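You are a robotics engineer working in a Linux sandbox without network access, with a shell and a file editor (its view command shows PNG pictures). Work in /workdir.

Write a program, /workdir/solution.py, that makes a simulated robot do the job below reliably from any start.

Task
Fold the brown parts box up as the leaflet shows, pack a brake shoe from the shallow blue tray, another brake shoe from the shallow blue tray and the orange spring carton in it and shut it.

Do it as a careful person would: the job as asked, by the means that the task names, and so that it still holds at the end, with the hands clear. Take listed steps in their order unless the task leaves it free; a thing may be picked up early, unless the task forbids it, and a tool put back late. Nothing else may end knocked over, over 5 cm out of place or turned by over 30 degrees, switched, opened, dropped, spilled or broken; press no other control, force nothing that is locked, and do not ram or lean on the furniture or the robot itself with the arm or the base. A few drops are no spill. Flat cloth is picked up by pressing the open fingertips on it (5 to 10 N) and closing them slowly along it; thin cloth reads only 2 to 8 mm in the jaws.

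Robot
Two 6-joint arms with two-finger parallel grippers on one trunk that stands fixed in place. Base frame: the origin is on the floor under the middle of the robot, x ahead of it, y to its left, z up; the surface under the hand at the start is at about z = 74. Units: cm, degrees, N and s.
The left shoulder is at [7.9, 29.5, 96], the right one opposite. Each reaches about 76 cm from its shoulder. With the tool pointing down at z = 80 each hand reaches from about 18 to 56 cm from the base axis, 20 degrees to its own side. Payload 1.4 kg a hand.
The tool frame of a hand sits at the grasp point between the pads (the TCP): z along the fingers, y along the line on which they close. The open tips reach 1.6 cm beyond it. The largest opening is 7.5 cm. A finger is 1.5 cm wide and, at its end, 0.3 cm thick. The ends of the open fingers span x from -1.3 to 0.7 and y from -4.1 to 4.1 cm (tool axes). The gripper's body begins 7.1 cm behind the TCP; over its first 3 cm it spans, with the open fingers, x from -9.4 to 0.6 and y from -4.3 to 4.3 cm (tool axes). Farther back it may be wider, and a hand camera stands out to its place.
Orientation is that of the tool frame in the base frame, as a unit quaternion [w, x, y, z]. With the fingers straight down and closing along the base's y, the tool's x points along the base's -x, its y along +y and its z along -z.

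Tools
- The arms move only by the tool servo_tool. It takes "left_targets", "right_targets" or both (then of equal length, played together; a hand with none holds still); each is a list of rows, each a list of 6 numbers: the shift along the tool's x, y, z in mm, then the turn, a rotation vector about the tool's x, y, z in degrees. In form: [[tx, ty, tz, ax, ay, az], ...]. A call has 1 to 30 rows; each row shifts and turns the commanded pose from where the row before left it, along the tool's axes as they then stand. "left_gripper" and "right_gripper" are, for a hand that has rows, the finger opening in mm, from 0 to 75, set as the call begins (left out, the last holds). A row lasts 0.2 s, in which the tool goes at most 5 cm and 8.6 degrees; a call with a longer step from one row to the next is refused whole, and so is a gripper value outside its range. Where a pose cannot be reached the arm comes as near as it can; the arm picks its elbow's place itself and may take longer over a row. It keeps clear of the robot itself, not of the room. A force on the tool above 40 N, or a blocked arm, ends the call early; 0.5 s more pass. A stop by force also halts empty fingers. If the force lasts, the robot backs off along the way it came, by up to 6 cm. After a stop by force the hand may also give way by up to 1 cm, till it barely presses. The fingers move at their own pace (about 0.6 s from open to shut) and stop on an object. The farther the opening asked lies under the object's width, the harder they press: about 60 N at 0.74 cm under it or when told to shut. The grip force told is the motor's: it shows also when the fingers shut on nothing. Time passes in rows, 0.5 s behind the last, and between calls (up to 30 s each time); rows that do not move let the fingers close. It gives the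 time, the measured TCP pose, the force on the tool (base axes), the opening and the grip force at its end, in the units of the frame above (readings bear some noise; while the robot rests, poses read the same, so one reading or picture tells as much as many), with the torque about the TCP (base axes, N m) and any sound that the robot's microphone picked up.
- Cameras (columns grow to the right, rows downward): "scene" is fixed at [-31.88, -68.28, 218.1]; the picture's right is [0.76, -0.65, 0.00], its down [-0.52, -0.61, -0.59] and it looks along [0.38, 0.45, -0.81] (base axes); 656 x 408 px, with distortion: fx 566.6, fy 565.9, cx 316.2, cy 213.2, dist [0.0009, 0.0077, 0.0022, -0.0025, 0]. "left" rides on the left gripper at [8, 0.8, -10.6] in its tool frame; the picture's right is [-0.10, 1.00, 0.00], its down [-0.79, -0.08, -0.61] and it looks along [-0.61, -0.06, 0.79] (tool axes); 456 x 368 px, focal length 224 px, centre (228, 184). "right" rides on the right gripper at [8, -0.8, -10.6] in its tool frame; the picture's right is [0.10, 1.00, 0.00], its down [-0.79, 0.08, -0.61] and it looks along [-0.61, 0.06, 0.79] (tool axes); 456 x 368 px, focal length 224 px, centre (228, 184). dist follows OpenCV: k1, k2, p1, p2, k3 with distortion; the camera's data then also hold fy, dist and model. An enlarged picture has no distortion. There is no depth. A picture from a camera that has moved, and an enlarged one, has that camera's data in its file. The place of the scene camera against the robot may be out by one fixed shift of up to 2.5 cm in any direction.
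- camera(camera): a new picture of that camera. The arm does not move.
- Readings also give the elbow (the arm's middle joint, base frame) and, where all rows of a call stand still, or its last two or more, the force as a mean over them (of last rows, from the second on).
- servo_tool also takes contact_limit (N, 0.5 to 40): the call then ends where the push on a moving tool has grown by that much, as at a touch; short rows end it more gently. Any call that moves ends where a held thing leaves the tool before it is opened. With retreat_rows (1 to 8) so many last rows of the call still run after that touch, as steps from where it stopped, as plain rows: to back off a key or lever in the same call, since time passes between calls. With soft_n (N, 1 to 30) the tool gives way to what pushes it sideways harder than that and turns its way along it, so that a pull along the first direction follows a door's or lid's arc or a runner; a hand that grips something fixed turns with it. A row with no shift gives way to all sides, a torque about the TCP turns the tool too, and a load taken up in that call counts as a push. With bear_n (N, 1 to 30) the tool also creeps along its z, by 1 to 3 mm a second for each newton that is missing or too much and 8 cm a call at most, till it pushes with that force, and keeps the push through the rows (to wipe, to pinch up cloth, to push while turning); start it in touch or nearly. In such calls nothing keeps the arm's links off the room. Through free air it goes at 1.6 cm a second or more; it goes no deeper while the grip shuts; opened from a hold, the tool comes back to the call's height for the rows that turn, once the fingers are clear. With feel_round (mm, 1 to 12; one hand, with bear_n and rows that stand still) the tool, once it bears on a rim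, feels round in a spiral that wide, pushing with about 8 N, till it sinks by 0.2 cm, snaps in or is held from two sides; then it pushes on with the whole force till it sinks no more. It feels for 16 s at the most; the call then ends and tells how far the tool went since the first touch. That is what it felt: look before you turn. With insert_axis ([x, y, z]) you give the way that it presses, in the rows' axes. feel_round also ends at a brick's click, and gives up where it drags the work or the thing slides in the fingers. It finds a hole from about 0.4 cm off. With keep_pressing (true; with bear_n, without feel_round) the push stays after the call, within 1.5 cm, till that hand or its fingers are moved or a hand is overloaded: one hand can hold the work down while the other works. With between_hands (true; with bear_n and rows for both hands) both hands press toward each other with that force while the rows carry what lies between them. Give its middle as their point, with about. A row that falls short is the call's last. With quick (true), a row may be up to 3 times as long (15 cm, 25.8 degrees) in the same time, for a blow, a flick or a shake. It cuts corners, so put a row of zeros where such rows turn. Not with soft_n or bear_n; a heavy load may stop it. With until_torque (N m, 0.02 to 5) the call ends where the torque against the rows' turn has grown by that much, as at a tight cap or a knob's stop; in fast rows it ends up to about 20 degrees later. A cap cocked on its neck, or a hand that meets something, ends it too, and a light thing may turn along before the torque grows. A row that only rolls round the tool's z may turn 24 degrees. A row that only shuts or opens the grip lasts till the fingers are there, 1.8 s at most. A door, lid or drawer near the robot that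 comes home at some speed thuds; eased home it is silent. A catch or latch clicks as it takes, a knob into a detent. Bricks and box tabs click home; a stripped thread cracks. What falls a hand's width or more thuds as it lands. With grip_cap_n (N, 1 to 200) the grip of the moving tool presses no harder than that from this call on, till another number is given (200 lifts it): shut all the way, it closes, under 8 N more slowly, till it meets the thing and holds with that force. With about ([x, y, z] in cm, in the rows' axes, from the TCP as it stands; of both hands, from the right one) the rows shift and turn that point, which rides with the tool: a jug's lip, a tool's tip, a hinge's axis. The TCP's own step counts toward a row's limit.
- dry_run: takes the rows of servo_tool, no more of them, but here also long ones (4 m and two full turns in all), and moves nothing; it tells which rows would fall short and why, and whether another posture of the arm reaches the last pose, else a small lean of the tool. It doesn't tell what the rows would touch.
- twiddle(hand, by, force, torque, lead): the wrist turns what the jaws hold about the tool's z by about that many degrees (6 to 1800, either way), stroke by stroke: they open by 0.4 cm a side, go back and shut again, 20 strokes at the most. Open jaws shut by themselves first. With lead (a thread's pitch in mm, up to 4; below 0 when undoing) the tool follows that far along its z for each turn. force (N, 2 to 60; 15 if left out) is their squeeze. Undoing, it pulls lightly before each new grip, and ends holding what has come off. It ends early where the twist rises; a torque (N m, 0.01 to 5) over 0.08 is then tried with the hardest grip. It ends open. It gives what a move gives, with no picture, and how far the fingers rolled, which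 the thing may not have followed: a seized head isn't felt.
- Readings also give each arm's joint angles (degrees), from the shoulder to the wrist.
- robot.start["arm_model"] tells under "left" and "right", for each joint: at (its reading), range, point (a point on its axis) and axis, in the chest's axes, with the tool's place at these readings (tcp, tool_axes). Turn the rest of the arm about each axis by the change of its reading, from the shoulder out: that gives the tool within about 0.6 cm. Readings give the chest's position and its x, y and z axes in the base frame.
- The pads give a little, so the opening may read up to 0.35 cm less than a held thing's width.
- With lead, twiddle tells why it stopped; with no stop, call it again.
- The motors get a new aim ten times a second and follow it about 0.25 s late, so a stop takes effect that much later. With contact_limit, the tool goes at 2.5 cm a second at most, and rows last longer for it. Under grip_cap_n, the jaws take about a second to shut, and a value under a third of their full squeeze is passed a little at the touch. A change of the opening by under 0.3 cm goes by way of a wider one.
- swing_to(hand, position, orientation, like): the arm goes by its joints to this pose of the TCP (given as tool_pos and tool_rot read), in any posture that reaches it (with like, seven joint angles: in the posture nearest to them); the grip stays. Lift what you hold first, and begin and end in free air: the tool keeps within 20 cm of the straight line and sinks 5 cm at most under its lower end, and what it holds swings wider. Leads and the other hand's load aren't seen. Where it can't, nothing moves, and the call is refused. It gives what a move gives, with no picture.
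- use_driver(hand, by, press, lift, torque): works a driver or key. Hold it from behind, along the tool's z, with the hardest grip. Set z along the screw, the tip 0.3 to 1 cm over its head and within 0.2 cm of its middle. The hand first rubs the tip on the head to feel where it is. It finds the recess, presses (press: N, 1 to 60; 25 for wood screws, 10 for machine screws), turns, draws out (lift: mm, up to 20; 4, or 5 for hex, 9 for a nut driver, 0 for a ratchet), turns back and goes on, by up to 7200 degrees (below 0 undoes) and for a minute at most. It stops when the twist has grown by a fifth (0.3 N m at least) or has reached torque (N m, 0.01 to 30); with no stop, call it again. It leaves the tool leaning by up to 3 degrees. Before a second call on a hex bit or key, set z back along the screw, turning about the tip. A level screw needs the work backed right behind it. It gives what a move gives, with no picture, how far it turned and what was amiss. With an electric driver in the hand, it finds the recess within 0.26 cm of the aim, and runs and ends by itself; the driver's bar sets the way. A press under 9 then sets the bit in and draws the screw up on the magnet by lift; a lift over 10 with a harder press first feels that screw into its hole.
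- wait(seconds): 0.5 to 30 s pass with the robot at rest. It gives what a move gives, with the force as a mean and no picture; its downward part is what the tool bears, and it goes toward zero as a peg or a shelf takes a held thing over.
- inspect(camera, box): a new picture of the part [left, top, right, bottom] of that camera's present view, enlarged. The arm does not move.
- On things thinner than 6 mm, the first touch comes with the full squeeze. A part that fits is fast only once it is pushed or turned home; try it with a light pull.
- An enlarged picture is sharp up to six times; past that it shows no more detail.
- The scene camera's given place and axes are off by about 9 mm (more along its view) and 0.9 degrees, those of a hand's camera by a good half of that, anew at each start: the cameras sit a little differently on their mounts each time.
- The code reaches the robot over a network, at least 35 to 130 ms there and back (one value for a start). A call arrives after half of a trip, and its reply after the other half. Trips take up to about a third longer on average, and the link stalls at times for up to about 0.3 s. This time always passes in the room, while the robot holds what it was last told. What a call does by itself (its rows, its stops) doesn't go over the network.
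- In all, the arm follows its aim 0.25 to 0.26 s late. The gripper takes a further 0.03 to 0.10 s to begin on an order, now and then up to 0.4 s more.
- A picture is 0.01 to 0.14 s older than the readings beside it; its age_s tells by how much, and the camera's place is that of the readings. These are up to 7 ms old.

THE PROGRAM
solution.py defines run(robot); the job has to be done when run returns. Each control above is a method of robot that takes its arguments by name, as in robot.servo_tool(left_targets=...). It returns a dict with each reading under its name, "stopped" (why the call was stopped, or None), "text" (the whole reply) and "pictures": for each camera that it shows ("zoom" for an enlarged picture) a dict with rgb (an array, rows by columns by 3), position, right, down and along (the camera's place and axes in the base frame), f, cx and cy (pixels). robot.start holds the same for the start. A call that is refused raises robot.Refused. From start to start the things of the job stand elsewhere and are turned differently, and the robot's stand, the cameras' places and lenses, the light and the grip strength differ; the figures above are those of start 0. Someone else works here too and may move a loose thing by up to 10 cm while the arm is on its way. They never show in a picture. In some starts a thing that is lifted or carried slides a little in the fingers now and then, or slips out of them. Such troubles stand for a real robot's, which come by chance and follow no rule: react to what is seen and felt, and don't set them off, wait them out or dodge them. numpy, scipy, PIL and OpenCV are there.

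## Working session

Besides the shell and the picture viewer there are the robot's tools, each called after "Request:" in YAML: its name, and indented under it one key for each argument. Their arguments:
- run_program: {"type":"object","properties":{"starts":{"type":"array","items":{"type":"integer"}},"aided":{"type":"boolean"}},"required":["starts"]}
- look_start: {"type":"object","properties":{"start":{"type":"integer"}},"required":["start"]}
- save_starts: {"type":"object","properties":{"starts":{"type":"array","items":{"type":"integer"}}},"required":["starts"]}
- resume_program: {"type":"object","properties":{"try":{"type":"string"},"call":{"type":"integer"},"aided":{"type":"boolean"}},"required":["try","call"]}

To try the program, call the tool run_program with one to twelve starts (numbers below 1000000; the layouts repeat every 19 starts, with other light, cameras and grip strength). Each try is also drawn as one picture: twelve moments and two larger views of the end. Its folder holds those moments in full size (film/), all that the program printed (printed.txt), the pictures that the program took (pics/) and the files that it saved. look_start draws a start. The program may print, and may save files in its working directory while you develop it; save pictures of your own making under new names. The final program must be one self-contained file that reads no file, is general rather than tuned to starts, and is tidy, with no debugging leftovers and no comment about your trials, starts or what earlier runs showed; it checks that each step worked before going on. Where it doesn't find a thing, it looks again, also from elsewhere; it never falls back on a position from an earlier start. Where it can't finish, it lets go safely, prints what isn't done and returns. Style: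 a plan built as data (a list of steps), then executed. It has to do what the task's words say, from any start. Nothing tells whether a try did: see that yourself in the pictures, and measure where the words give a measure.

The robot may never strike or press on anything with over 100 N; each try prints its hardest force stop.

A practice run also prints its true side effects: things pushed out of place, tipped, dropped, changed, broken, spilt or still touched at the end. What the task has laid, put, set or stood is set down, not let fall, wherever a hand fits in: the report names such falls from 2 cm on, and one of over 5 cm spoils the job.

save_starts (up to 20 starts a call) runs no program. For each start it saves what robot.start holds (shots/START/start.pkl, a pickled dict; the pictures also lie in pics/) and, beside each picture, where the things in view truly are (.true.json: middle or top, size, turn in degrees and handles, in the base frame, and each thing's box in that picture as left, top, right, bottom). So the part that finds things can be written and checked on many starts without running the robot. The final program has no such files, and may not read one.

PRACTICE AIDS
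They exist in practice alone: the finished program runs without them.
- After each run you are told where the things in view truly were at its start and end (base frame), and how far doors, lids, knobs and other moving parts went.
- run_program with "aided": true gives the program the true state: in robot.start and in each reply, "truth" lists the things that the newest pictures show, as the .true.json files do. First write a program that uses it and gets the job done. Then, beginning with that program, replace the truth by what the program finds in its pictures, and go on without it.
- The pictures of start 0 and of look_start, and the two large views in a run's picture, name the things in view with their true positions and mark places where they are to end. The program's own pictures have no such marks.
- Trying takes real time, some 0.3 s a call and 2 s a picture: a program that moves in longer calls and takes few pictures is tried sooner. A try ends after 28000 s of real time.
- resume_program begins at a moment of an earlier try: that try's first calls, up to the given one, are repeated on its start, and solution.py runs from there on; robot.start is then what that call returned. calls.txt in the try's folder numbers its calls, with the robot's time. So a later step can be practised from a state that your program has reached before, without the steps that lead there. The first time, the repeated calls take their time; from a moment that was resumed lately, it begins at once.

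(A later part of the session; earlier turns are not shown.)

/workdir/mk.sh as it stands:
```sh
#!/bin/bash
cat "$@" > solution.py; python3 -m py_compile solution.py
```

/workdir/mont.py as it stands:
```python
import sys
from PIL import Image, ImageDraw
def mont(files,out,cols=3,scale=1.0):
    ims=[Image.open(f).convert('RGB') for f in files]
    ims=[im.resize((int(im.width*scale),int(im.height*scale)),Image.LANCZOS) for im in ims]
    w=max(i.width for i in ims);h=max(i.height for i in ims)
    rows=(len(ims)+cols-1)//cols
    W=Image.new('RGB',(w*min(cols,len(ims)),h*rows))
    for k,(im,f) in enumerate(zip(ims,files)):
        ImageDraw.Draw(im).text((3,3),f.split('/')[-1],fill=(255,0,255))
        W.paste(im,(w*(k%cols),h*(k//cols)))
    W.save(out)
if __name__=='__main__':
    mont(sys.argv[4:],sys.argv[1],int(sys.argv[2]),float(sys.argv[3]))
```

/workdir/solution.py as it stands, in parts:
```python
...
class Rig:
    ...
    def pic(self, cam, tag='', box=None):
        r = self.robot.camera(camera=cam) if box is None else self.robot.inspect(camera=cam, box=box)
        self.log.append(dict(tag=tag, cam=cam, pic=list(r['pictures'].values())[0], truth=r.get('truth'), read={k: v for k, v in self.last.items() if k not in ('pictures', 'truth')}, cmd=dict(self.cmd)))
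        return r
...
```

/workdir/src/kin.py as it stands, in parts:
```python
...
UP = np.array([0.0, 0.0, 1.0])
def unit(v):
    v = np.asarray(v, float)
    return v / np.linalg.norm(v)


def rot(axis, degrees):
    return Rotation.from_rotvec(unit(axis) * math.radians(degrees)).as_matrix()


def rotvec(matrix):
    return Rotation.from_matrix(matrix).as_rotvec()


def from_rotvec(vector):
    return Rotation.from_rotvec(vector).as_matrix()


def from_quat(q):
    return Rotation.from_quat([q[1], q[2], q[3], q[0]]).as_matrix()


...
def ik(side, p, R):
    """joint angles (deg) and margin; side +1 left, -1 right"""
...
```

View /workdir/v/a.png

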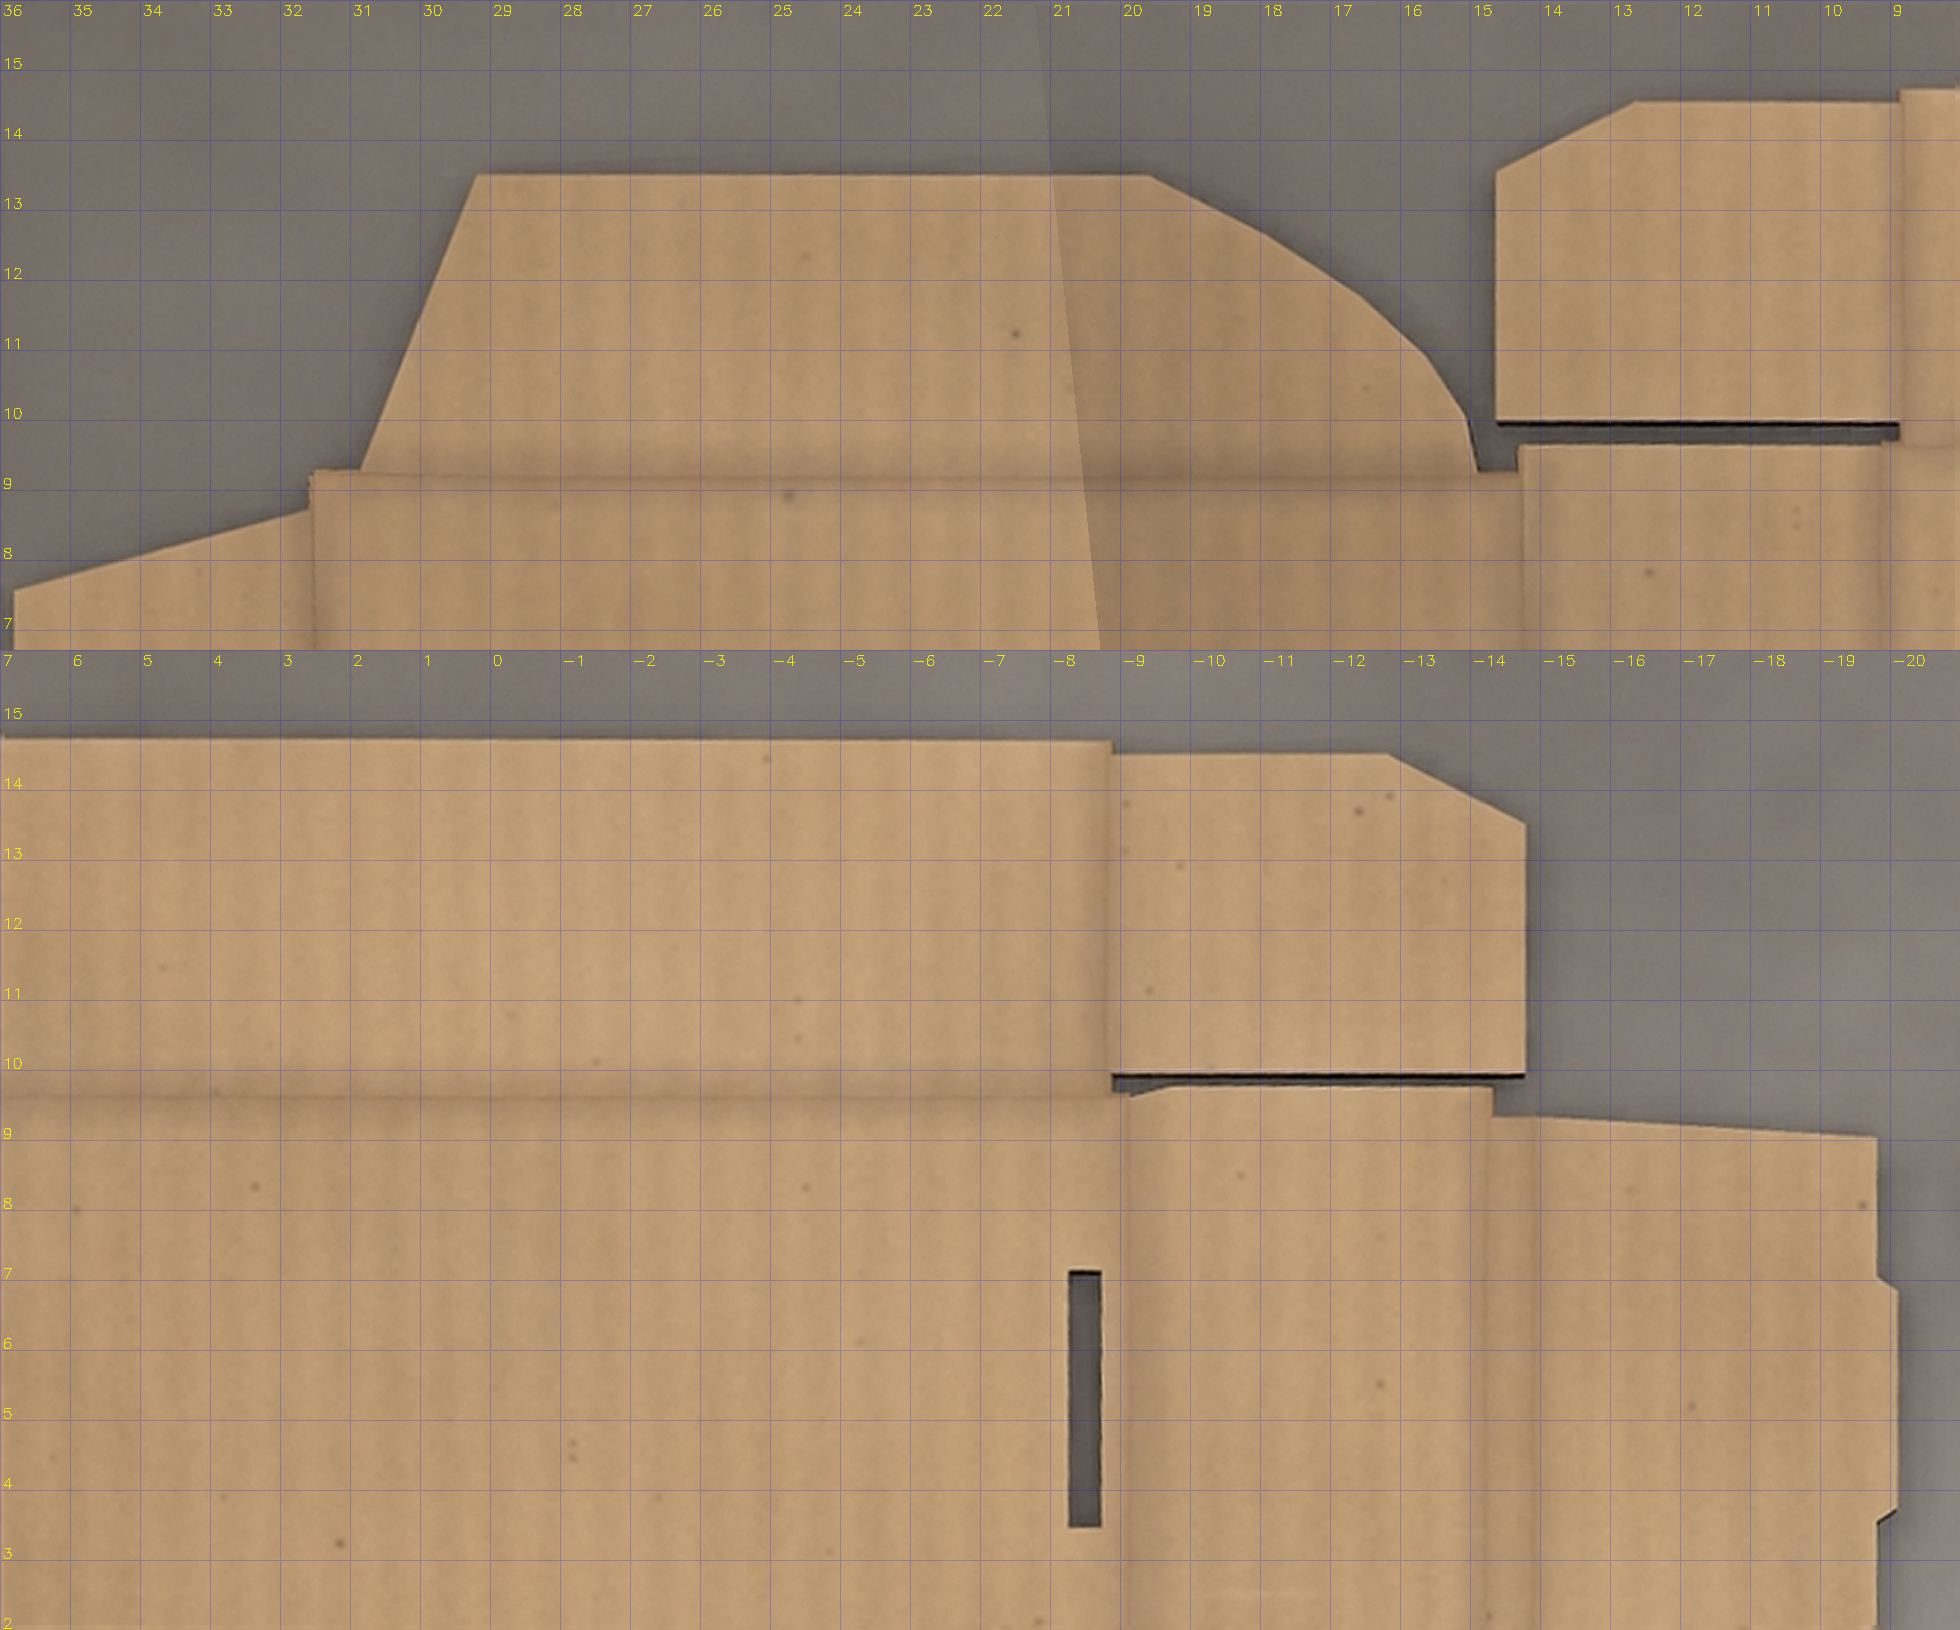

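```bash
cd /workdir
cat > src/blank.py <<'E'


def mirrored(points):
    return [(-u, v) for u, v in points[::-1]]


def symmetric(points):
    return points + mirrored(points)


SIDE = [(9.65, -8.83), (14.75, -8.83), (14.75, 8.83), (9.65, 8.83)]
FRONT_EAR = [(9.97, -8.83), (9.97, -14.74), (13.55, -14.74), (14.55, -12.78), (14.55, -8.83)]
BACK_EAR = [(14.55, 8.83), (14.55, 12.63), (13.55, 14.6), (9.97, 14.6), (9.97, 8.83)]
WING = [(9.25, 14.88), (10.08, 15.05), (10.93, 15.63), (11.78, 16.56), (12.63, 17.88),
        (13.48, 19.58), (13.48, 29.2), (9.25, 30.85)]
SLOT = [(3.48, -8.72), (7.13, -8.72), (7.13, -8.25), (3.48, -8.25)]
# name: (parent, a point of the crease, the crease's axis, outline in the flat blank)
PANELS = {
    'base': (None, None, None, symmetric([(9.65, -9.15), (9.65, 9.15)])),
    'right side': ('base', (9.65, 0), (0, -1), SIDE),
    'left side': ('base', (-9.65, 0), (0, 1), mirrored(SIDE)),
    'right front ear': ('right side', (0, -8.83), (-1, 0), FRONT_EAR),
    'left front ear': ('left side', (0, -8.83), (-1, 0), mirrored(FRONT_EAR)),
    'right back ear': ('right side', (0, 8.83), (1, 0), BACK_EAR),
    'left back ear': ('left side', (0, 8.83), (1, 0), mirrored(BACK_EAR)),
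    'front wall': ('base', (0, -9.15), (-1, 0), symmetric([(9.8, -14.26), (9.8, -9.65), (9.65, -9.15)])),
    'wall top': ('front wall', (0, -14.26), (-1, 0), symmetric([(9.35, -14.93), (9.35, -14.26)])),
    'inner wall': ('wall top', (0, -14.93), (-1, 0), symmetric(
        [(3.55, -19.77), (3.75, -20.07), (6.85, -20.07), (7.05, -19.77), (9.05, -19.77), (9.35, -14.93)])),
    'back wall': ('base', (0, 9.15), (1, 0), symmetric([(9.65, 9.15), (9.65, 14.26)])),
    'lid': ('back wall', (0, 14.26), (1, 0), symmetric([(9.25, 14.26), (9.25, 31.58)])),
    'right lid wing': ('lid', (9.25, 0), (0, -1), WING),
    'left lid wing': ('lid', (-9.25, 0), (0, 1), mirrored(WING)),
    'lid flap': ('lid', (0, 31.58), (1, 0), symmetric([(8.7, 31.58), (7.55, 35.8)])),
}
E
cat > exp/pnp.py <<'E'
exec(open('src/kin.py').read()); exec(open('src/blank.py').read())
import pickle,sys
S=40; O=np.array([30,35])
M=np.zeros((85*S,60*S),np.uint8)
for n,(a,b,c,pl) in PANELS.items(): cv2.fillPoly(M,[np.round((np.array(pl)+O)*S*16).astype(np.int32)],1,shift=4)
for pl in (SLOT,mirrored(SLOT)): cv2.fillPoly(M,[np.round((np.array(pl)+O)*S*16).astype(np.int32)],0,shift=4)
SDF=((cv2.distanceTransform(1-M,cv2.DIST_L2,0)-cv2.distanceTransform(M,cv2.DIST_L2,0))+0.5)/S
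SDF=cv2.GaussianBlur(SDF,(0,0),1.0)
def sdf(p): return ndimage.map_coordinates(SDF,[(p[:,1]+O[1])*S,(p[:,0]+O[0])*S],order=1,mode='nearest')
def contour(rgb,block):
    f=cv2.GaussianBlur(rgb.astype(np.float32),(0,0),0.8); s=f.sum(2)+10
    ch=(f[...,0]-f[...,2])/s; hue=(f[...,1]-f[...,2])/(f[...,0]-f[...,2]+1e-3)
    cand=(ch>0.1)&(hue>0.3)&(hue<0.9)&(ch<0.33)
    c=np.median(ch[cand]); 
    m=((ch>c-0.07)&(hue>0.3)&(hue<0.9)&(ch<c+0.1)).astype(np.uint8)
    n,lab,st,_=cv2.connectedComponentsWithStats(cv2.morphologyEx(m,cv2.MORPH_OPEN,np.ones((3,3))))
    m=(lab==1+np.argmax(st[1:,4])).astype(np.float32)
    e=(m>0)&(cv2.erode(m,np.ones((3,3)))==0)&~block
    e[:4]=e[-4:]=0;e[:,:4]=e[:,-4:]=0
    y,x=np.nonzero(e); g=cv2.GaussianBlur(m,(0,0),1.5); n=-np.c_[cv2.Sobel(g,-1,1,0)[y,x],cv2.Sobel(g,-1,0,1)[y,x]]; n/=np.linalg.norm(n,axis=1)[:,None]+1e-9
    t=np.arange(-3,3.01,0.25); P=np.c_[x,y][:,None]+n[:,None]*t[:,None]
    v=ndimage.map_coordinates(f[...,0],[P[...,1],P[...,0]],order=3); d=v[:,:-2]-v[:,2:]
    k=d.argmax(1); ok=(k>0)&(k<d.shape[1]-1)
    return (np.c_[x,y]+n*t[k+1][:,None])[ok]
def boxframe(L):
    A=[];B=[]
    T={t['name'][16:]:t for l in L for t in l['truth'] if 'pivot' in t}
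    piv={'back wall':(0,9.15),'front wall':(0,-9.15),'inner wall':(0,-14.93),'wall top':(0,-14.26),'lid':(0,14.26),'lid flap':(0,31.58),'left side':(-9.65,0),'right side':(9.65,0),'left back ear':(-12.27,8.83),'right back ear':(12.27,8.83),'left front ear':(-12.27,-8.83),'right front ear':(12.27,-8.83)}
    A=np.array([complex(*piv[k]) for k in piv if k in T]);B=np.array([complex(*T[k]['pivot'][:2]) for k in piv if k in T])
    r=((B-B.mean())*np.conj(A-A.mean())).sum(); r/=abs(r); o=B.mean()-r*A.mean()
    return np.array([o.real,o.imag,74.0]),rot(UP,np.degrees(np.angle(r)))
def fit(pic,pts,o,B):
    C=np.c_[pic['right'],pic['down'],pic['along']]; C=Rotation.from_matrix(C).as_matrix(); c=pic['position']
    rays=np.c_[(pts+0.5-[pic['cx'],pic['cy']])/pic['f'],np.ones(len(pts))]
    piv=c+C[:,2]*13
    def pose(x):
        r=from_rotvec(x[:3]); return piv+r@(c-piv)+x[3:],r@C
    def res(x):
        cc,CC=pose(x); cc=B.T@(cc-o); d=rays@(B.T@CC).T; t=(0.3-cc[2])/np.minimum(d[:,2],-0.05)
        return sdf(cc+d*t[:,None])/t*224
    x=np.zeros(6)
    for sc in (10,3,1,0.4):
        s=optimize.least_squares(lambda x:np.r_[res(x),x[:3]*sc*10,x[3:]*sc],x,loss='cauchy',f_scale=sc,x_scale=[.01]*3+[.3]*3,diff_step=None); x=s.x
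    r=res(x); cov=np.linalg.inv(s.jac.T@s.jac)
    return pose(x),x,np.median(abs(r)),(abs(r)<1).mean(),np.sqrt(np.diag(cov))
if __name__=='__main__':
  for run in sys.argv[1:]:
    L=pickle.load(open(run+'/log.pkl','rb')); o,B=boxframe(L); out=[]
    for h in ('left','right'):
        LL=[l for l in L if l['cam']==h and not l['tag']]
        sd=np.std([l['pic']['rgb'].astype(np.float32)[...,0]-l['pic']['rgb'][...,2] for l in LL],0)
        block=ndimage.binary_dilation(ndimage.binary_opening((sd<4)&(np.mean([l['pic']['rgb'][...,0] for l in LL],0)<110),iterations=1),iterations=7)
        for l in LL:
            pts=contour(l['pic']['rgb'],block)
            (c,C),x,med,inl,sd=fit(l['pic'],pts,o,B)
            q=np.delete(l['read'][h+'_joint angles'],2)
            if run==sys.argv[1]: print(h[0],np.round(q),len(pts),np.round(np.degrees(x[:3]),1),np.round(x[3:],2),'%.2f %.2f'%(med,inl),np.round(sd[3:].max(),2))
            out.append(dict(h=h,q=q,c=c,C=C,med=med,inl=inl,sd=sd,pic={k:v for k,v in l['pic'].items() if k!='rgb'},read=l['read'],cmd=l['cmd'][h]))
    pickle.dump(out,open(run+'/pnp.pkl','wb'))
E
time python3 exp/pnp.py runs/005_start7 runs/005_start8 runs/005_start12 runs/005_start1
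```

```text
l [  2. -18. 127.  54.  72. -96.] 556 [ 1.1 -1.1  0.9] [ 0.12 -0.4   0.7 ] 0.13 0.99 0.09
l [ -0.   6. 110.  55. 112.  -8.] 544 [ 0.3 -1.4  0.3] [0.5  0.01 0.58] 0.11 1.00 0.13
l [-14.   3. 136.  16.  52.  36.] 549 [ 0.9 -0.8  0.7] [ 0.05  0.5  -0.12] 0.12 1.00 0.11
l [-30.  13. 119.  54.  68.  71.] 793 [ 1.1 -1.5  0.1] [-0.73  0.57 -0.11] 0.15 0.88 0.06
l [ 30. -18. 124.  48.  74. -23.] 513 [ 0.6 -1.3  0.9] [ 0.44 -0.26  0.52] 0.13 1.00 0.1
l [  1.  14. 137.  -1.  46. -35.] 628 [ 0.8 -0.8  0.4] [0.4  0.13 0.52] 0.16 0.98 0.04
l [  4.  18. 106.  70.  57. -65.] 584 [ 1.3 -1.5  0.2] [ 0.7  -0.09 -0.01] 0.13 0.99 0.06
l [ 22.  11. 156.  -3. 140. -66.] 640 [ 0.  -1.9  0.7] [ 0.25 -0.71  0.36] 0.13 1.00 0.05
l [  4. -24. 157.   1. 100. -72.] 501 [ 0.2 -1.4  0.7] [-0.07 -0.58  0.92] 0.15 1.00 0.06
l [-16.  17. 127.  40.  99.  16.] 542 [ 0.7 -1.6  0.6] [0.38 0.69 0.21] 0.15 0.99 0.04
l [ 33.  35. 108.  55. 105. -11.] 711 [ 0.3 -2.1  0.5] [ 0.77 -0.5  -0.14] 0.22 0.94 0.04
l [ 34.   8. 145.   7. 119. -19.] 507 [-0.3 -1.4  0.6] [ 0.52 -0.29  0.65] 0.16 0.99 0.12
l [-13.  11. 118.  64.  72.  36.] 1977 [ 2.   2.4 -3.2] [ 3.27 -0.1  -0.63] 6.61 0.17 0.08
l [-25.  -7. 141.  26.  65.  28.] 484 [ 0.7 -0.8  0.5] [-0.16  0.74  0.1 ] 0.13 0.97 0.09
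l [ 23.  -4. 111.  64. 115.  62.] 656 [ 0.  -1.7  0.6] [0.05 0.3  0.46] 0.13 1.00 0.07
l [  30.   -5.  122.   46.   56. -106.] 418 [ 1.1 -1.   0.4] [-0.01 -0.63  0.56] 0.15 1.00 0.12
l [  30.   -2.  118.   52.   57. -117.] 415 [ 1.1 -0.9  0.1] [-0.1  -0.67  0.46] 0.17 1.00 0.14
l [ -8.  38.  87.  73.  68. -14.] 636 [ 1.3 -1.4 -0.1] [ 0.58  0.32 -0.41] 0.18 0.95 0.05
l [-29.  20. 112.  55.  94.  75.] 876 [ 1.2 -1.5  0.2] [-0.45  0.48  0.15] 0.14 0.97 0.02
l [ 34.  22. 106.  57.  88.  40.] 717 [ 0.1 -2.2  0.5] [ 0.6   0.28 -0.15] 0.20 0.90 0.03
l [  6.  12. 124.  46.  70. -27.] 632 [ 1.  -1.3  0.2] [0.69 0.14 0.07] 0.16 0.92 0.04
l [  0.  -5. 158. -22.  88.  16.] 738 [ 0.1 -1.   1. ] [0.03 0.5  0.8 ] 0.25 0.96 0.06
r [54. 50. 52. 48. 84. 77.] 609 [-3.  -2.   1.6] [-0.01 -0.1  -1.58] 0.14 1.00 0.06
r [53. 39. 60. 78. 87. 54.] 535 [-2.6 -1.6  2.3] [-0.07 -0.19 -1.05] 0.16 1.00 0.07
r [ 59.  37.  85.  10.  89. -22.] 482 [-3.7 -2.8  0.2] [ 0.46 -0.15 -1.  ] 0.16 0.98 0.04
r [ 46.  27. 122. -12.  68.  95.] 751 [-2.6 -2.2  1.3] [-0.13  0.32 -1.28] 0.19 0.93 0.02
r [56. 48. 58. 26. 80. 22.] 516 [-3.9 -2.4  0.2] [ 0.19 -0.19 -1.37] 0.15 1.00 0.12
r [ 51.  36.  83.  24.  62. -43.] 578 [-3.1 -3.2  0.6] [ 0.41  0.03 -1.12] 0.23 0.88 0.04
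r [ 65.  30.  90.  31.  99. -68.] 828 [-3.4 -3.3  1. ] [ 0.68  0.12 -0.54] 0.13 0.97 0.04
r [ 59.  48.  47.  57.  56. -29.] 599 [-2.7 -3.7  1.2] [ 0.35  0.11 -1.43] 0.16 0.99 0.05
r [ 55.  27.  93.  20.  77. -85.] 692 [-2.9 -3.3  0.5] [ 0.43  0.28 -0.76] 0.15 0.94 0.03
r [ 65.  32.  94.   9.  94. -72.] 679 [-3.2 -3.4  0.3] [ 0.5   0.12 -0.69] 0.15 0.99 0.03
r [ 62.  33.  69.  50. 126.  30.] 305 [-4.4 -1.5  0.7] [-0.06  0.1  -0.52] 0.11 1.00 0.25
r [ 69.  42.  65.  58. 104. -24.] 885 [-3.7 -2.7  1.5] [ 0.76 -0.13 -0.54] 0.16 0.96 0.04
r [ 59.  34.  87.  11.  63. -72.] 533 [-2.5 -3.6 -0.3] [ 0.47  0.28 -1.11] 0.20 0.88 0.07
r [ 47.  38.  91.  28.  73. -14.] 786 [-3.5 -2.5  1.6] [ 0.36 -0.24 -0.87] 0.16 0.95 0.01
r [50. 33. 86. 21. 49. 39.] 504 [-2.7 -2.8  0.9] [ 0.13  0.12 -1.58] 0.15 0.99 0.07
r [ 66.  59.  54.  50. 120. -16.] 700 [-4.1 -2.4  1.1] [ 0.66 -0.36 -0.36] 0.19 0.92 0.02
r [ 58.  44.  74.  16.  75. -61.] 507 [-3.1 -3.4  0. ] [ 0.46  0.1  -0.97] 0.17 0.96 0.04
r [39. 39. 86. 36. 68. 62.] 844 [-2.7 -1.4  2.1] [-0.24  0.06 -1.12] 0.13 0.98 0.03
r [ 48.  27. 111.  13.  81.  87.] 1097 [-2.8 -1.6  1.7] [-0.01 -0.05 -1.17] 0.19 0.94 0.01
r [ 59.  29. 103.  26. 100. 106.] 926 [-2.7 -1.6  1.9] [ 0.14 -0.15 -1.09] 0.18 0.93 0.02
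r [47. 39. 85. 38. 51. 68.] 1723 [-2.1 -2.3  2.1] [-0.37  0.14 -1.35] 0.36 0.61 0.02
r [49. 56. 65. 40. 69. 63.] 744 [-2.6 -1.8  2. ] [ 0.13 -0.31 -1.4 ] 0.19 0.82 0.04
real	0m11.573s
user	0m11.642s
sys	0m0.273s
```

```bash
cd /workdir; cat >> src/kin.py <<'E'


def chain(side, q):
    """Tool pose, joint points, joint axes and gravity torques (N m) at the joint angles q."""
    yaw, q1, q2, q3, out, roll = np.radians([-side * q[0], q[1], q[2], q[3], side * (q[4] - 90), -side * q[5]])
    r = np.array([math.cos(yaw), math.sin(yaw), 0]); n = np.array([-r[1], r[0], 0])
    lean = lambda t: r * math.sin(t) + UP * math.cos(t)
    base = np.array([6.0, 30.0 * side, 96.0])
    shoulder = base + 2.0 * r
    elbow = shoulder + 26.4 * lean(q1)
    wrist = elbow + 25.224 * lean(q1 + q2 - math.atan2(6, 24.5))
    a, b = lean(q1 + q2 + q3), lean(q1 + q2 + q3 + math.pi / 2)
    W = wrist + 7.41 * a
    z = a * math.cos(out) + n * math.sin(out)
    c = np.cross(z, b)
    x = b * math.cos(roll) + c * math.sin(roll)
    R = np.column_stack([x, np.cross(z, x), z])
    points = np.array([base, shoulder, elbow, wrist, W, W])
    axes = np.array([-side * UP, n, n, n, -side * b, -side * z])
    lumps = [(1, 1.15, (shoulder + elbow) / 2), (2, 0.69, elbow + 0.73 * (wrist - elbow)), (3, 0.46, wrist + 6 * a - 4 * b),
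             (4, 0.37, W), (5, 0.95, W + 7 * z + 0.5 * x)]
    torque = np.zeros(6)
    for last, mass, at in lumps:
        arm = at - points[:last + 1]
        torque[:last + 1] += 0.0981 * mass * (arm[:, 0] * axes[:last + 1, 1] - arm[:, 1] * axes[:last + 1, 0])
    return W + 4.40 * x + 16.62 * z, R, points, axes, torque
E
cat > exp/fitm.py <<'E'
exec(open('src/kin.py').read())
import pickle,sys
np.set_printoptions(linewidth=200,suppress=True,precision=2)
D=[]
for k,run in enumerate(['runs/005_start7','runs/005_start8','runs/005_start12','runs/005_start1']):
    for d in pickle.load(open(run+'/pnp.pkl','rb')):
        if d['inl']<0.8 or d['sd'][3:].max()>0.15: continue
        h=d['h']; s=1 if h=='left' else -1
        p=np.array(d['read'][h+'_tool_pos']); R=from_quat(d['read'][h+'_tool_rot'])
        q=ik(s,p,R)[0]; pp,RR,P,A,tau=chain(s,q)
        assert np.linalg.norm(pp-p)<0.05
        pic=d['pic']; C=Rotation.from_matrix(np.c_[pic['right'],pic['down'],pic['along']]).as_matrix()
        r=d['C']@C.T; tip=p+1.6*R[:,2]
        y=np.r_[d['c']+r@(tip-pic['position'])-tip, rotvec(r)]
        J=np.r_[np.cross(A,tip-P).T,A.T]
        Mt=np.zeros((6,6)); Mt[:3,:3]=R; Mt[3:,3:]=R*np.pi/180; Mt[:3,3:]=np.cross(R.T,tip-pic['position']).T*np.pi/180
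        Bs=np.zeros((6,6)); Bs[:3,:3]=np.eye(3); Bs[3:,3:]=np.eye(3)*np.pi/180; Bs[:3,3:]=np.cross(np.eye(3),tip-P[0]).T*np.pi/180
        lag=ik(s,*d['cmd'])[0]-q
        D.append(dict(g=2*k+(s<0),y=y,J=J*np.pi/180,M=Mt,B=Bs,tau=tau,lag=lag,q=q,P=P,R=R))
print(len(D))
Wt=np.array([1,1,1,20,20,20.])
def run(name,per,glob,show=False):
    G=8; n=per(D[0]).shape[1]; m=glob(D[0]).shape[1]
    A=np.zeros((len(D),6,G*n+m))
    for i,d in enumerate(D): A[i,:,d['g']*n:(d['g']+1)*n]=per(d); A[i,:,G*n:]=glob(d)
    y=np.array([d['y'] for d in D])
    AA=(A*Wt[:,None]).reshape(-1,A.shape[2]); yy=(y*Wt).ravel()
    x=np.linalg.solve(AA.T@AA+0.005*np.eye(AA.shape[1]),AA.T@yy)
    r=y-A@x
    print(name,'rms mm',r[:,:3].std(0)*10,'deg',np.degrees(r[:,3:].std(0)))
    if show: print(x[:G*n].reshape(G,n)); print(x[G*n:])
    return r
Z=lambda d:np.zeros((6,0))
run('mount',lambda d:d['M'],Z)
run('off',lambda d:d['J'],Z)
run('off+mount',lambda d:np.c_[d['J'],d['M']],Z)
run('+flex',lambda d:np.c_[d['J'],d['M']],lambda d:d['J']*d['tau'],True)
run('+flex+play',lambda d:np.c_[d['J'],d['M']],lambda d:np.c_[d['J']*d['tau'],d['J']*np.tanh(d['tau']/0.1),d['J']*np.tanh(d['lag']/0.1)],True)
run('+base',lambda d:np.c_[d['J'],d['M'],d['B']],lambda d:np.c_[d['J']*d['tau'],d['J']*np.tanh(d['tau']/0.1),d['J']*np.tanh(d['lag']/0.1)],True)
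run('+ownflex',lambda d:np.c_[d['J'],d['M'],d['J']*d['tau']],lambda d:np.c_[d['J']*np.tanh(d['tau']/0.1),d['J']*np.tanh(d['lag']/0.1)],True)
E
python3 exp/fitm.py
```

```text
159
mount rms mm [2.84 3.85 3.54] deg [1.28 1.25 0.64]
off rms mm [3.19 3.16 2.13] deg [0.39 0.36 0.28]
off+mount rms mm [1.31 1.32 1.29] deg [0.27 0.25 0.24]
+flex rms mm [1.23 1.33 1.13] deg [0.26 0.23 0.24]
[[ 0.59 -1.53  1.28 -1.78  0.98  0.5  -0.56  0.39 -0.27  0.18  0.22 -0.43]
 [ 0.6   0.16 -0.6   0.41  2.78 -1.34 -0.01 -0.29  0.27  0.29  0.75 -1.21]
 [ 0.91 -0.63  0.12 -0.2   2.22  0.95  0.08 -0.21 -0.83 -0.18  0.31 -0.69]
 [-1.82  0.27 -0.71  2.73 -2.   -0.92  0.23 -0.15  0.05  0.23 -0.3  -0.93]
 [-0.7  -1.95  2.28 -2.61 -1.13  1.35 -0.21 -0.31 -0.35 -0.33 -0.01 -1.33]
 [ 0.05 -0.66  0.37 -0.04  0.64 -0.02  0.56  0.29 -0.94  0.56 -0.34 -0.12]
 [ 1.03 -2.45  2.65 -3.22  2.29  1.51 -0.1  -0.72 -0.46 -0.22  0.01 -1.54]
 [ 0.   -1.15  1.29 -1.05  0.29  1.15  0.79  0.27 -0.44 -0.26 -0.37  1.03]]
[ 0.    0.07 -0.02  0.43  0.32  1.56]
+flex+play rms mm [1.2  1.3  1.09] deg [0.26 0.22 0.23]
[[ 0.6  -0.66  0.53 -1.78  0.98  0.53 -0.55  0.38 -0.27  0.18  0.22 -0.47]
 [ 0.61  1.09 -1.36  0.32  2.77 -1.34  0.01 -0.3   0.22  0.29  0.77 -1.22]
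 [ 0.85  0.22 -0.63 -0.21  2.21  0.96  0.09 -0.21 -0.82 -0.17  0.32 -0.68]
 [-1.83  1.13 -1.4   2.66 -1.97 -0.92  0.22 -0.14  0.03  0.22 -0.3  -0.95]
 [-0.7  -1.09  1.52 -2.58 -1.12  1.36 -0.2  -0.32 -0.34 -0.33 -0.01 -1.31]
 [ 0.04  0.23 -0.33 -0.14  0.63 -0.02  0.54  0.28 -0.97  0.57 -0.34 -0.1 ]
 [ 1.04 -1.55  1.95 -3.33  2.27  1.49 -0.1  -0.71 -0.49 -0.24  0.01 -1.54]
 [ 0.02 -0.23  0.55 -1.17  0.29  1.12  0.79  0.26 -0.5  -0.27 -0.37  1.05]]
[ 0.    0.08 -0.04  0.34  0.05  0.    0.   -0.87  0.82  0.13  0.08  0.15 -0.09 -0.03 -0.    0.02 -0.02 -0.07]
+base rms mm [0.7  0.77 0.67] deg [0.13 0.15 0.16]
[[ 0.06  0.27 -0.28 -1.37  0.77  0.25 -0.49  0.4  -0.17  0.21  0.04 -0.34 -0.44 -0.22 -0.02  0.16 -0.97 -0.06]
 [ 0.2   0.55 -0.12  0.5   1.73 -1.15  0.04 -0.33  0.06  0.33  0.69 -1.    0.21  0.49 -0.55  0.41 -1.68  0.2 ]
 [ 0.34 -0.21  0.17 -0.3   2.37  0.8   0.09 -0.23 -0.94 -0.06  0.2  -0.7   0.25 -0.21 -0.11 -0.19 -0.67 -0.34]
 [-0.52  0.26 -0.02  2.65 -2.47 -0.38  0.26 -0.12 -0.24  0.19 -0.37 -0.33  0.93  0.03 -0.51  0.   -1.35 -0.52]
 [-0.15 -0.12  0.64 -2.22 -1.21  1.53 -0.27 -0.31 -0.13 -0.25  0.02 -1.49 -0.48  0.32  0.03  0.03 -1.09  0.15]
 [-0.   -0.42 -0.17 -0.04 -0.1   0.17  0.56  0.28 -0.92  0.62 -0.32  0.08  0.01 -0.04 -0.03 -0.4  -0.7  -0.  ]
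 [ 0.21 -0.41  0.46 -2.54  2.11  1.33 -0.03 -0.67 -0.23 -0.14 -0.12 -1.22 -0.68 -0.21 -0.08  0.03 -0.97 -0.21]
 [-0.09  0.05 -0.36 -0.47 -0.47  1.22  0.72  0.25 -0.53 -0.22 -0.23  1.12 -0.27 -0.18 -0.38  0.07 -1.11 -0.09]]
[ 0.    0.06  0.01  0.33  0.47  0.03  0.   -0.03  0.32  0.14  0.08  0.32 -0.1  -0.02 -0.01 -0.01 -0.04 -0.05]
+ownflex rms mm [1.11 1.27 0.9 ] deg [0.27 0.22 0.23]
[[ 0.6  -0.92  0.78 -1.73  0.97  0.52 -0.55  0.38 -0.26  0.18  0.22 -0.47  0.    0.1  -0.03  0.23  0.32 -0.41]
 [ 0.61  1.6  -1.63 -0.1   2.76 -1.35  0.02 -0.32  0.24  0.36  0.77 -1.22  0.    0.02  0.04  0.69 -0.19 -1.18]
 [ 0.88  0.67 -0.59 -0.33  2.27  0.97  0.1  -0.22 -0.88 -0.16  0.33 -0.71  0.    0.02  0.01  0.18 -0.43  0.07]
 [-1.83  2.04 -1.94  2.29 -1.99 -0.93  0.24 -0.15 -0.04  0.24 -0.31 -0.95  0.    0.01  0.07  0.61 -0.19  0.18]
 [-0.66 -1.66  2.   -2.55 -1.07  1.39 -0.21 -0.31 -0.34 -0.29 -0.07 -1.32  0.    0.15 -0.07  0.14 -0.11  0.48]
 [ 0.03  0.17 -0.4  -0.05  0.59 -0.01  0.54  0.28 -0.92  0.58 -0.34 -0.11  0.    0.07  0.03  0.21  0.58  0.47]
 [ 1.04 -2.24  2.14 -3.28  2.31  1.5  -0.1  -0.71 -0.45 -0.19  0.   -1.55  0.    0.16 -0.03  0.31  0.12 -0.15]
 [ 0.03 -0.48  0.19 -1.23  0.29  1.13  0.78  0.26 -0.48 -0.24 -0.36  1.05  0.    0.09  0.08  0.25  0.32  0.54]]
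[ 0.   -0.81  0.55  0.21  0.08  0.13 -0.09 -0.01 -0.    0.02 -0.02 -0.07]
```

```bash
cd /workdir; sed -i '/^run(/d' exp/fitm.py; cat >> exp/fitm.py <<'E'
def sided(d,X): 
    return np.c_[X*(d['g']%2==0),X*(d['g']%2==1)]
def links(d):
    P=d['P']; v=[unit(P[2]-P[1]),unit(P[3]-P[2]),unit(P[4]-P[3])]
    return np.r_[np.array(v).T,np.zeros((3,3))]
cyc=lambda d,k=1:np.c_[d['J']*np.sin(k*np.radians(d['q'])),d['J']*np.cos(k*np.radians(d['q']))]
fl=lambda d:np.c_[d['J']*d['tau'],d['J']*np.tanh(d['tau']/0.1)]
if __name__=='__main__':
  run('globalbase',lambda d:np.c_[d['J'],d['M']],lambda d:np.c_[d['B'],fl(d)],True)
  run('sidebase',lambda d:np.c_[d['J'],d['M']],lambda d:np.c_[sided(d,d['B']),fl(d)])
  run('globalbase+shift',lambda d:np.c_[d['J'],d['M'],d['B'][:,:3]],lambda d:np.c_[d['B'],fl(d)])
  run('globalbase+links',lambda d:np.c_[d['J'],d['M'],links(d)],lambda d:np.c_[d['B'],fl(d)])
  run('globalbase+cyc',lambda d:np.c_[d['J'],d['M'],cyc(d)],lambda d:np.c_[d['B'],fl(d)])
  run('cyc',lambda d:np.c_[d['J'],d['M'],cyc(d)],lambda d:np.c_[fl(d)])
  run('globalbase+cyc2',lambda d:np.c_[d['J'],d['M'],cyc(d,2)],lambda d:np.c_[d['B'],fl(d)])
  run('globalbase+gain',lambda d:np.c_[d['J'],d['M'],d['J']*(d['q']-[20,20,100,40,90,0])/57],lambda d:np.c_[d['B'],fl(d),d['J']*np.tanh(d['lag']/0.1)],True)
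E
python3 exp/fitm.py
```

```text
159
globalbase rms mm [1.11 1.24 0.96] deg [0.18 0.2  0.2 ]
[[ 0.05 -0.29  0.46 -1.67  0.85  0.43 -0.53  0.4  -0.18  0.16  0.07 -0.39]
 [ 0.68  1.13 -1.44  0.47  1.95 -1.25  0.01 -0.31  0.3   0.31  0.76 -1.1 ]
 [ 0.4   0.53 -0.66 -0.12  2.13  0.94  0.12 -0.18 -0.72 -0.09  0.2  -0.66]
 [-1.62  1.25 -1.53  2.82 -2.61 -0.77  0.23 -0.2   0.12  0.16 -0.25 -0.81]
 [-1.23 -0.8   1.51 -2.52 -1.29  1.31 -0.22 -0.26 -0.24 -0.3  -0.02 -1.21]
 [ 0.14  0.18 -0.36  0.03 -0.21  0.09  0.57  0.26 -0.85  0.58 -0.34 -0.02]
 [ 0.46 -1.27  1.87 -3.18  2.1   1.46 -0.07 -0.69 -0.35 -0.23 -0.05 -1.46]
 [ 0.12 -0.25  0.5  -1.01 -0.45  1.23  0.78  0.23 -0.4  -0.29 -0.29  1.09]]
[-0.24 -0.06  0.04  0.02 -1.04 -0.37  0.    0.03 -0.03  0.43  0.5   0.02  0.    0.47  0.34  0.08  0.08  0.39]
sidebase rms mm [1.05 1.15 0.89] deg [0.17 0.18 0.2 ]
globalbase+shift rms mm [0.79 0.85 0.72] deg [0.14 0.16 0.18]
globalbase+links rms mm [0.98 1.14 0.86] deg [0.17 0.18 0.2 ]
globalbase+cyc rms mm [0.93 0.92 0.73] deg [0.18 0.2  0.19]
cyc rms mm [1.11 1.02 0.89] deg [0.26 0.22 0.23]
globalbase+cyc2 rms mm [0.91 0.91 0.72] deg [0.18 0.19 0.19]
globalbase+gain rms mm [0.89 0.9  0.74] deg [0.17 0.19 0.2 ]
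[[ 0.31 -0.53  0.62 -1.62  0.9   0.39 -0.51  0.39 -0.2   0.18  0.08 -0.39  0.19  0.22 -0.16  0.03  0.05 -0.05]
 [ 1.35  1.65 -1.79  0.29  1.98 -1.19 -0.04 -0.33  0.01  0.33  0.71 -1.09 -1.35 -0.51 -0.12 -0.1   0.24  0.16]
 [ 0.5   0.46 -0.5  -0.33  2.18  0.87  0.1  -0.22 -0.87 -0.07  0.15 -0.75 -0.58 -0.4  -0.09  0.07  0.06  0.08]
 [-1.23  2.02 -2.07  2.85 -2.68 -0.74  0.22 -0.19 -0.27  0.19 -0.38 -0.85 -1.22 -0.34  0.32  0.43  0.06  0.01]
 [-0.95 -1.18  1.87 -2.35 -1.19  1.31 -0.25 -0.23 -0.23 -0.26 -0.   -1.15  0.24  0.23 -0.71 -0.54  0.23 -0.01]
 [ 0.22  0.16 -0.44 -0.01 -0.24  0.11  0.54  0.24 -0.94  0.61 -0.37  0.03 -0.49  0.03 -0.01  0.05 -0.01 -0.02]
 [ 0.7  -1.58  2.08 -2.96  2.17  1.43 -0.07 -0.7  -0.29 -0.14 -0.05 -1.38  0.41  0.56 -0.32 -0.21  0.05 -0.  ]
 [ 0.13 -0.18  0.41 -1.23 -0.47  1.21  0.74  0.23 -0.55 -0.26 -0.29  1.12 -0.37 -0.21 -0.34 -0.09  0.05  0.01]]
[-0.24 -0.11 -0.02 -0.04 -1.04 -0.09  0.    0.02 -0.03  0.42  0.62 -0.01  0.    0.82  0.18  0.15  0.1   0.16 -0.08 -0.    0.02  0.05 -0.04 -0.06]
```

```bash
cd /workdir; cat > exp/fitm2.py <<'E'
__name__='x'
exec(open('exp/fitm.py').read())
Pm=np.diag([1,1,1,0,0,0.]); Om=np.eye(6)-Pm
run('sep',lambda d:np.c_[Pm@d['J'],Om@d['J'],d['M']],lambda d:np.c_[d['B'],fl(d)],True)
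run('sep nobase',lambda d:np.c_[Pm@d['J'],Om@d['J'],d['M']],lambda d:np.c_[fl(d)])
r=run('shift',lambda d:np.c_[d['J'],d['M'],d['B'][:,:3]],lambda d:np.c_[d['B'],fl(d),d['J']*np.tanh(d['lag']/0.1)],True)
for k in range(6):
  print(k,np.array([np.linalg.solve(d['J'],x) for d,x in zip(D,r)]).std(0)[k])
print('tool frame', np.array([np.r_[d['R'].T@x[:3]*10,np.degrees(d['R'].T@x[3:])] for d,x in zip(D,r)]).std(0))
print('lag', np.array([d['lag'] for d in D]).std(0), np.array([d['lag'] for d in D]).mean(0))
print('tau', np.array([d['tau'] for d in D]).std(0), np.array([d['tau'] for d in D]).mean(0))
# stiffness
for run_ in ['runs/005_start8']:
  M=pickle.load(open(run_+'/moves.pkl','rb'))
  for m in M[:14]:
    h='left';s=1
    p=np.array(m['read'][h+'_tool_pos']); R=from_quat(m['read'][h+'_tool_rot']); q=ik(s,p,R)[0]; _,_,P,A,_=chain(s,q)
    tau=np.cross(A,p-P)@m['read'][h+'_wrist_force']/100+A@m['read'][h+'_moment']
    print(ik(s,*m['cmd'][h])[0]-q,tau)
E
python3 exp/fitm2.py
```

```text
159
sep rms mm [1.07 1.16 0.92] deg [0.14 0.15 0.18]
[[ 0.26  0.1   0.34 -1.53  0.75 -0.03 -0.17 -0.42 -0.42 -0.42  0.94  0.32 -0.51  0.42 -0.21  0.22  0.03 -0.26]
 [ 0.5   0.77 -0.68 -0.05  1.88 -0.03  0.81  0.11  0.11  0.11  1.98 -1.16  0.03 -0.39  0.32  0.31  0.73 -1.01]
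 [ 0.38  0.25 -0.07 -0.77  1.71  0.02  0.41  0.03  0.03  0.03  2.24  0.87  0.17 -0.24 -0.67 -0.07  0.11 -0.67]
 [-1.65  0.95 -0.81  2.26 -2.02 -0.01 -0.76  0.91  0.91  0.91 -2.44 -0.42  0.28 -0.13  0.11  0.25 -0.33 -0.41]
 [-1.05 -0.4   1.25 -2.16 -1.25  0.03 -0.87 -0.56 -0.56 -0.56 -1.21  1.42 -0.24 -0.39 -0.24 -0.29  0.04 -1.38]
 [ 0.05  0.07 -0.11  0.1  -0.04  0.02  0.28 -0.01 -0.01 -0.01 -0.23  0.16  0.56  0.3  -0.85  0.63 -0.34  0.1 ]
 [ 0.74 -0.35  1.06 -2.23  2.12  0.06 -0.03 -0.78 -0.78 -0.78  2.15  1.22 -0.05 -0.72 -0.35 -0.14 -0.13 -1.2 ]
 [-0.05  0.1   0.06 -0.24 -0.47  0.03  0.16 -0.27 -0.27 -0.27 -0.49  1.26  0.72  0.37 -0.5  -0.22 -0.19  1.16]]
[-0.29  0.04  0.05 -0.05 -1.09 -0.32  0.    0.03 -0.01  0.4   0.43  0.03  0.    0.48  0.05  0.09  0.09  0.4 ]
sep nobase rms mm [1.2  1.22 1.1 ] deg [0.22 0.17 0.23]
shift rms mm [0.71 0.78 0.7 ] deg [0.14 0.16 0.17]
[[-0.06  0.39 -0.3  -1.37  0.91  0.25 -0.48  0.39 -0.16  0.22  0.02 -0.34 -0.39 -0.21  0.15]
 [ 0.61 -0.12 -0.07  0.44  1.94 -1.21  0.03 -0.32  0.08  0.32  0.73 -1.05  0.26  0.48 -0.28]
 [ 0.5   0.08  0.15 -0.27  2.23  0.83  0.08 -0.21 -0.93 -0.04  0.16 -0.76  0.29 -0.19  0.02]
 [-0.86  0.11 -0.03  2.62 -2.36 -0.44  0.26 -0.11 -0.21  0.21 -0.37 -0.38  0.96  0.02 -0.26]
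 [-0.5  -0.13  0.65 -2.25 -1.17  1.52 -0.27 -0.32 -0.12 -0.25  0.02 -1.48 -0.43  0.32  0.22]
 [ 0.19  0.09 -0.21  0.   -0.19  0.19  0.56  0.28 -0.93  0.64 -0.34  0.11  0.07 -0.05  0.1 ]
 [ 0.23 -0.32  0.44 -2.53  2.14  1.33 -0.03 -0.67 -0.23 -0.14 -0.12 -1.22 -0.64 -0.2   0.08]
 [ 0.02 -0.06 -0.36 -0.47 -0.49  1.23  0.72  0.25 -0.53 -0.22 -0.22  1.14 -0.2  -0.18 -0.2 ]]
[-0.07 -0.   -0.17 -0.03 -1.07 -0.2   0.    0.05  0.01  0.32  0.59  0.02  0.    0.05  0.28  0.14  0.05  0.31 -0.11 -0.02 -0.01 -0.01 -0.04 -0.04]
0 0.17731964334796316
1 0.2853323654868368
2 0.5026080306886731
3 0.4867573670179317
4 0.19159173893188344
5 0.2540691358897963
tool frame [0.66 0.73 0.79 0.18 0.15 0.12]
lag [0.22 0.46 0.6  0.53 0.29 0.31] [-0.03  0.22 -0.19  0.11 -0.07  0.  ]
tau [0.   2.79 0.69 0.48 0.21 0.02] [0.   8.81 5.88 0.75 0.04 0.  ]
[-0.31  0.45 -0.34 -0.02  0.07 -0.1 ] [ 0.1   0.67  1.45  0.71 -0.08  0.04]
[ 0.21  0.54  0.33 -0.36 -0.27  0.28] [-0.16 -0.52 -0.65 -0.19 -0.01  0.02]
[-0.19  0.36 -0.23  0.11  0.15 -0.1 ] [ 0.3  -0.56 -1.15 -0.74 -0.13  0.01]
[-0.14 -0.01  0.29 -0.1  -0.38  0.45] [-0.02  0.15  0.06 -0.1   0.09 -0.03]
[-0.32  0.13  0.14 -0.08 -0.27 -0.13] [ 0.45  0.38  1.06  0.65 -0.11  0.12]
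[-0.22  0.25 -0.52  0.41 -0.38  0.15] [-0.38  0.58  1.36  0.69  0.18 -0.13]
[ 0.09  0.54 -0.43  0.13 -0.26  0.1 ] [-0.54  0.52  1.58  0.92  0.27  0.01]
[-0.26  0.79 -0.46  0.73 -0.25  0.14] [ 0.18 -0.    0.55  0.43  0.11 -0.08]
[-0.06 -0.21  0.07 -0.   -0.01  0.01] [-0.38  0.22  0.69  0.43  0.13  0.06]
[-0.37  0.35 -0.2   0.48 -0.33 -0.31] [ 0.53  0.39  1.17  0.69 -0.07  0.14]
[-0.43  0.6  -0.76  0.48 -0.1  -0.2 ] [-0.08  0.15 -0.35 -0.43 -0.01 -0.03]
[-0.08 -0.07 -0.07  0.18 -0.2   0.25] [ 0.27  0.26  0.55  0.28 -0.07 -0.03]
[-0.41  0.35 -0.04 -0.47 -0.56  0.07] [ 0.55 -0.13  0.52  0.42 -0.26  0.06]
[-0.24  0.24 -0.08  0.56 -0.1  -0.58] [-0.31 -0.16 -0.07  0.08  0.22 -0.04]
```

```bash
cd /workdir
python3 mont.py v/a.png 4 1 $(for r in 7 8 12 1; do ls runs/005_start$r/pics/*zoom.png | tail -4; done)
```

```text
(no output)
```

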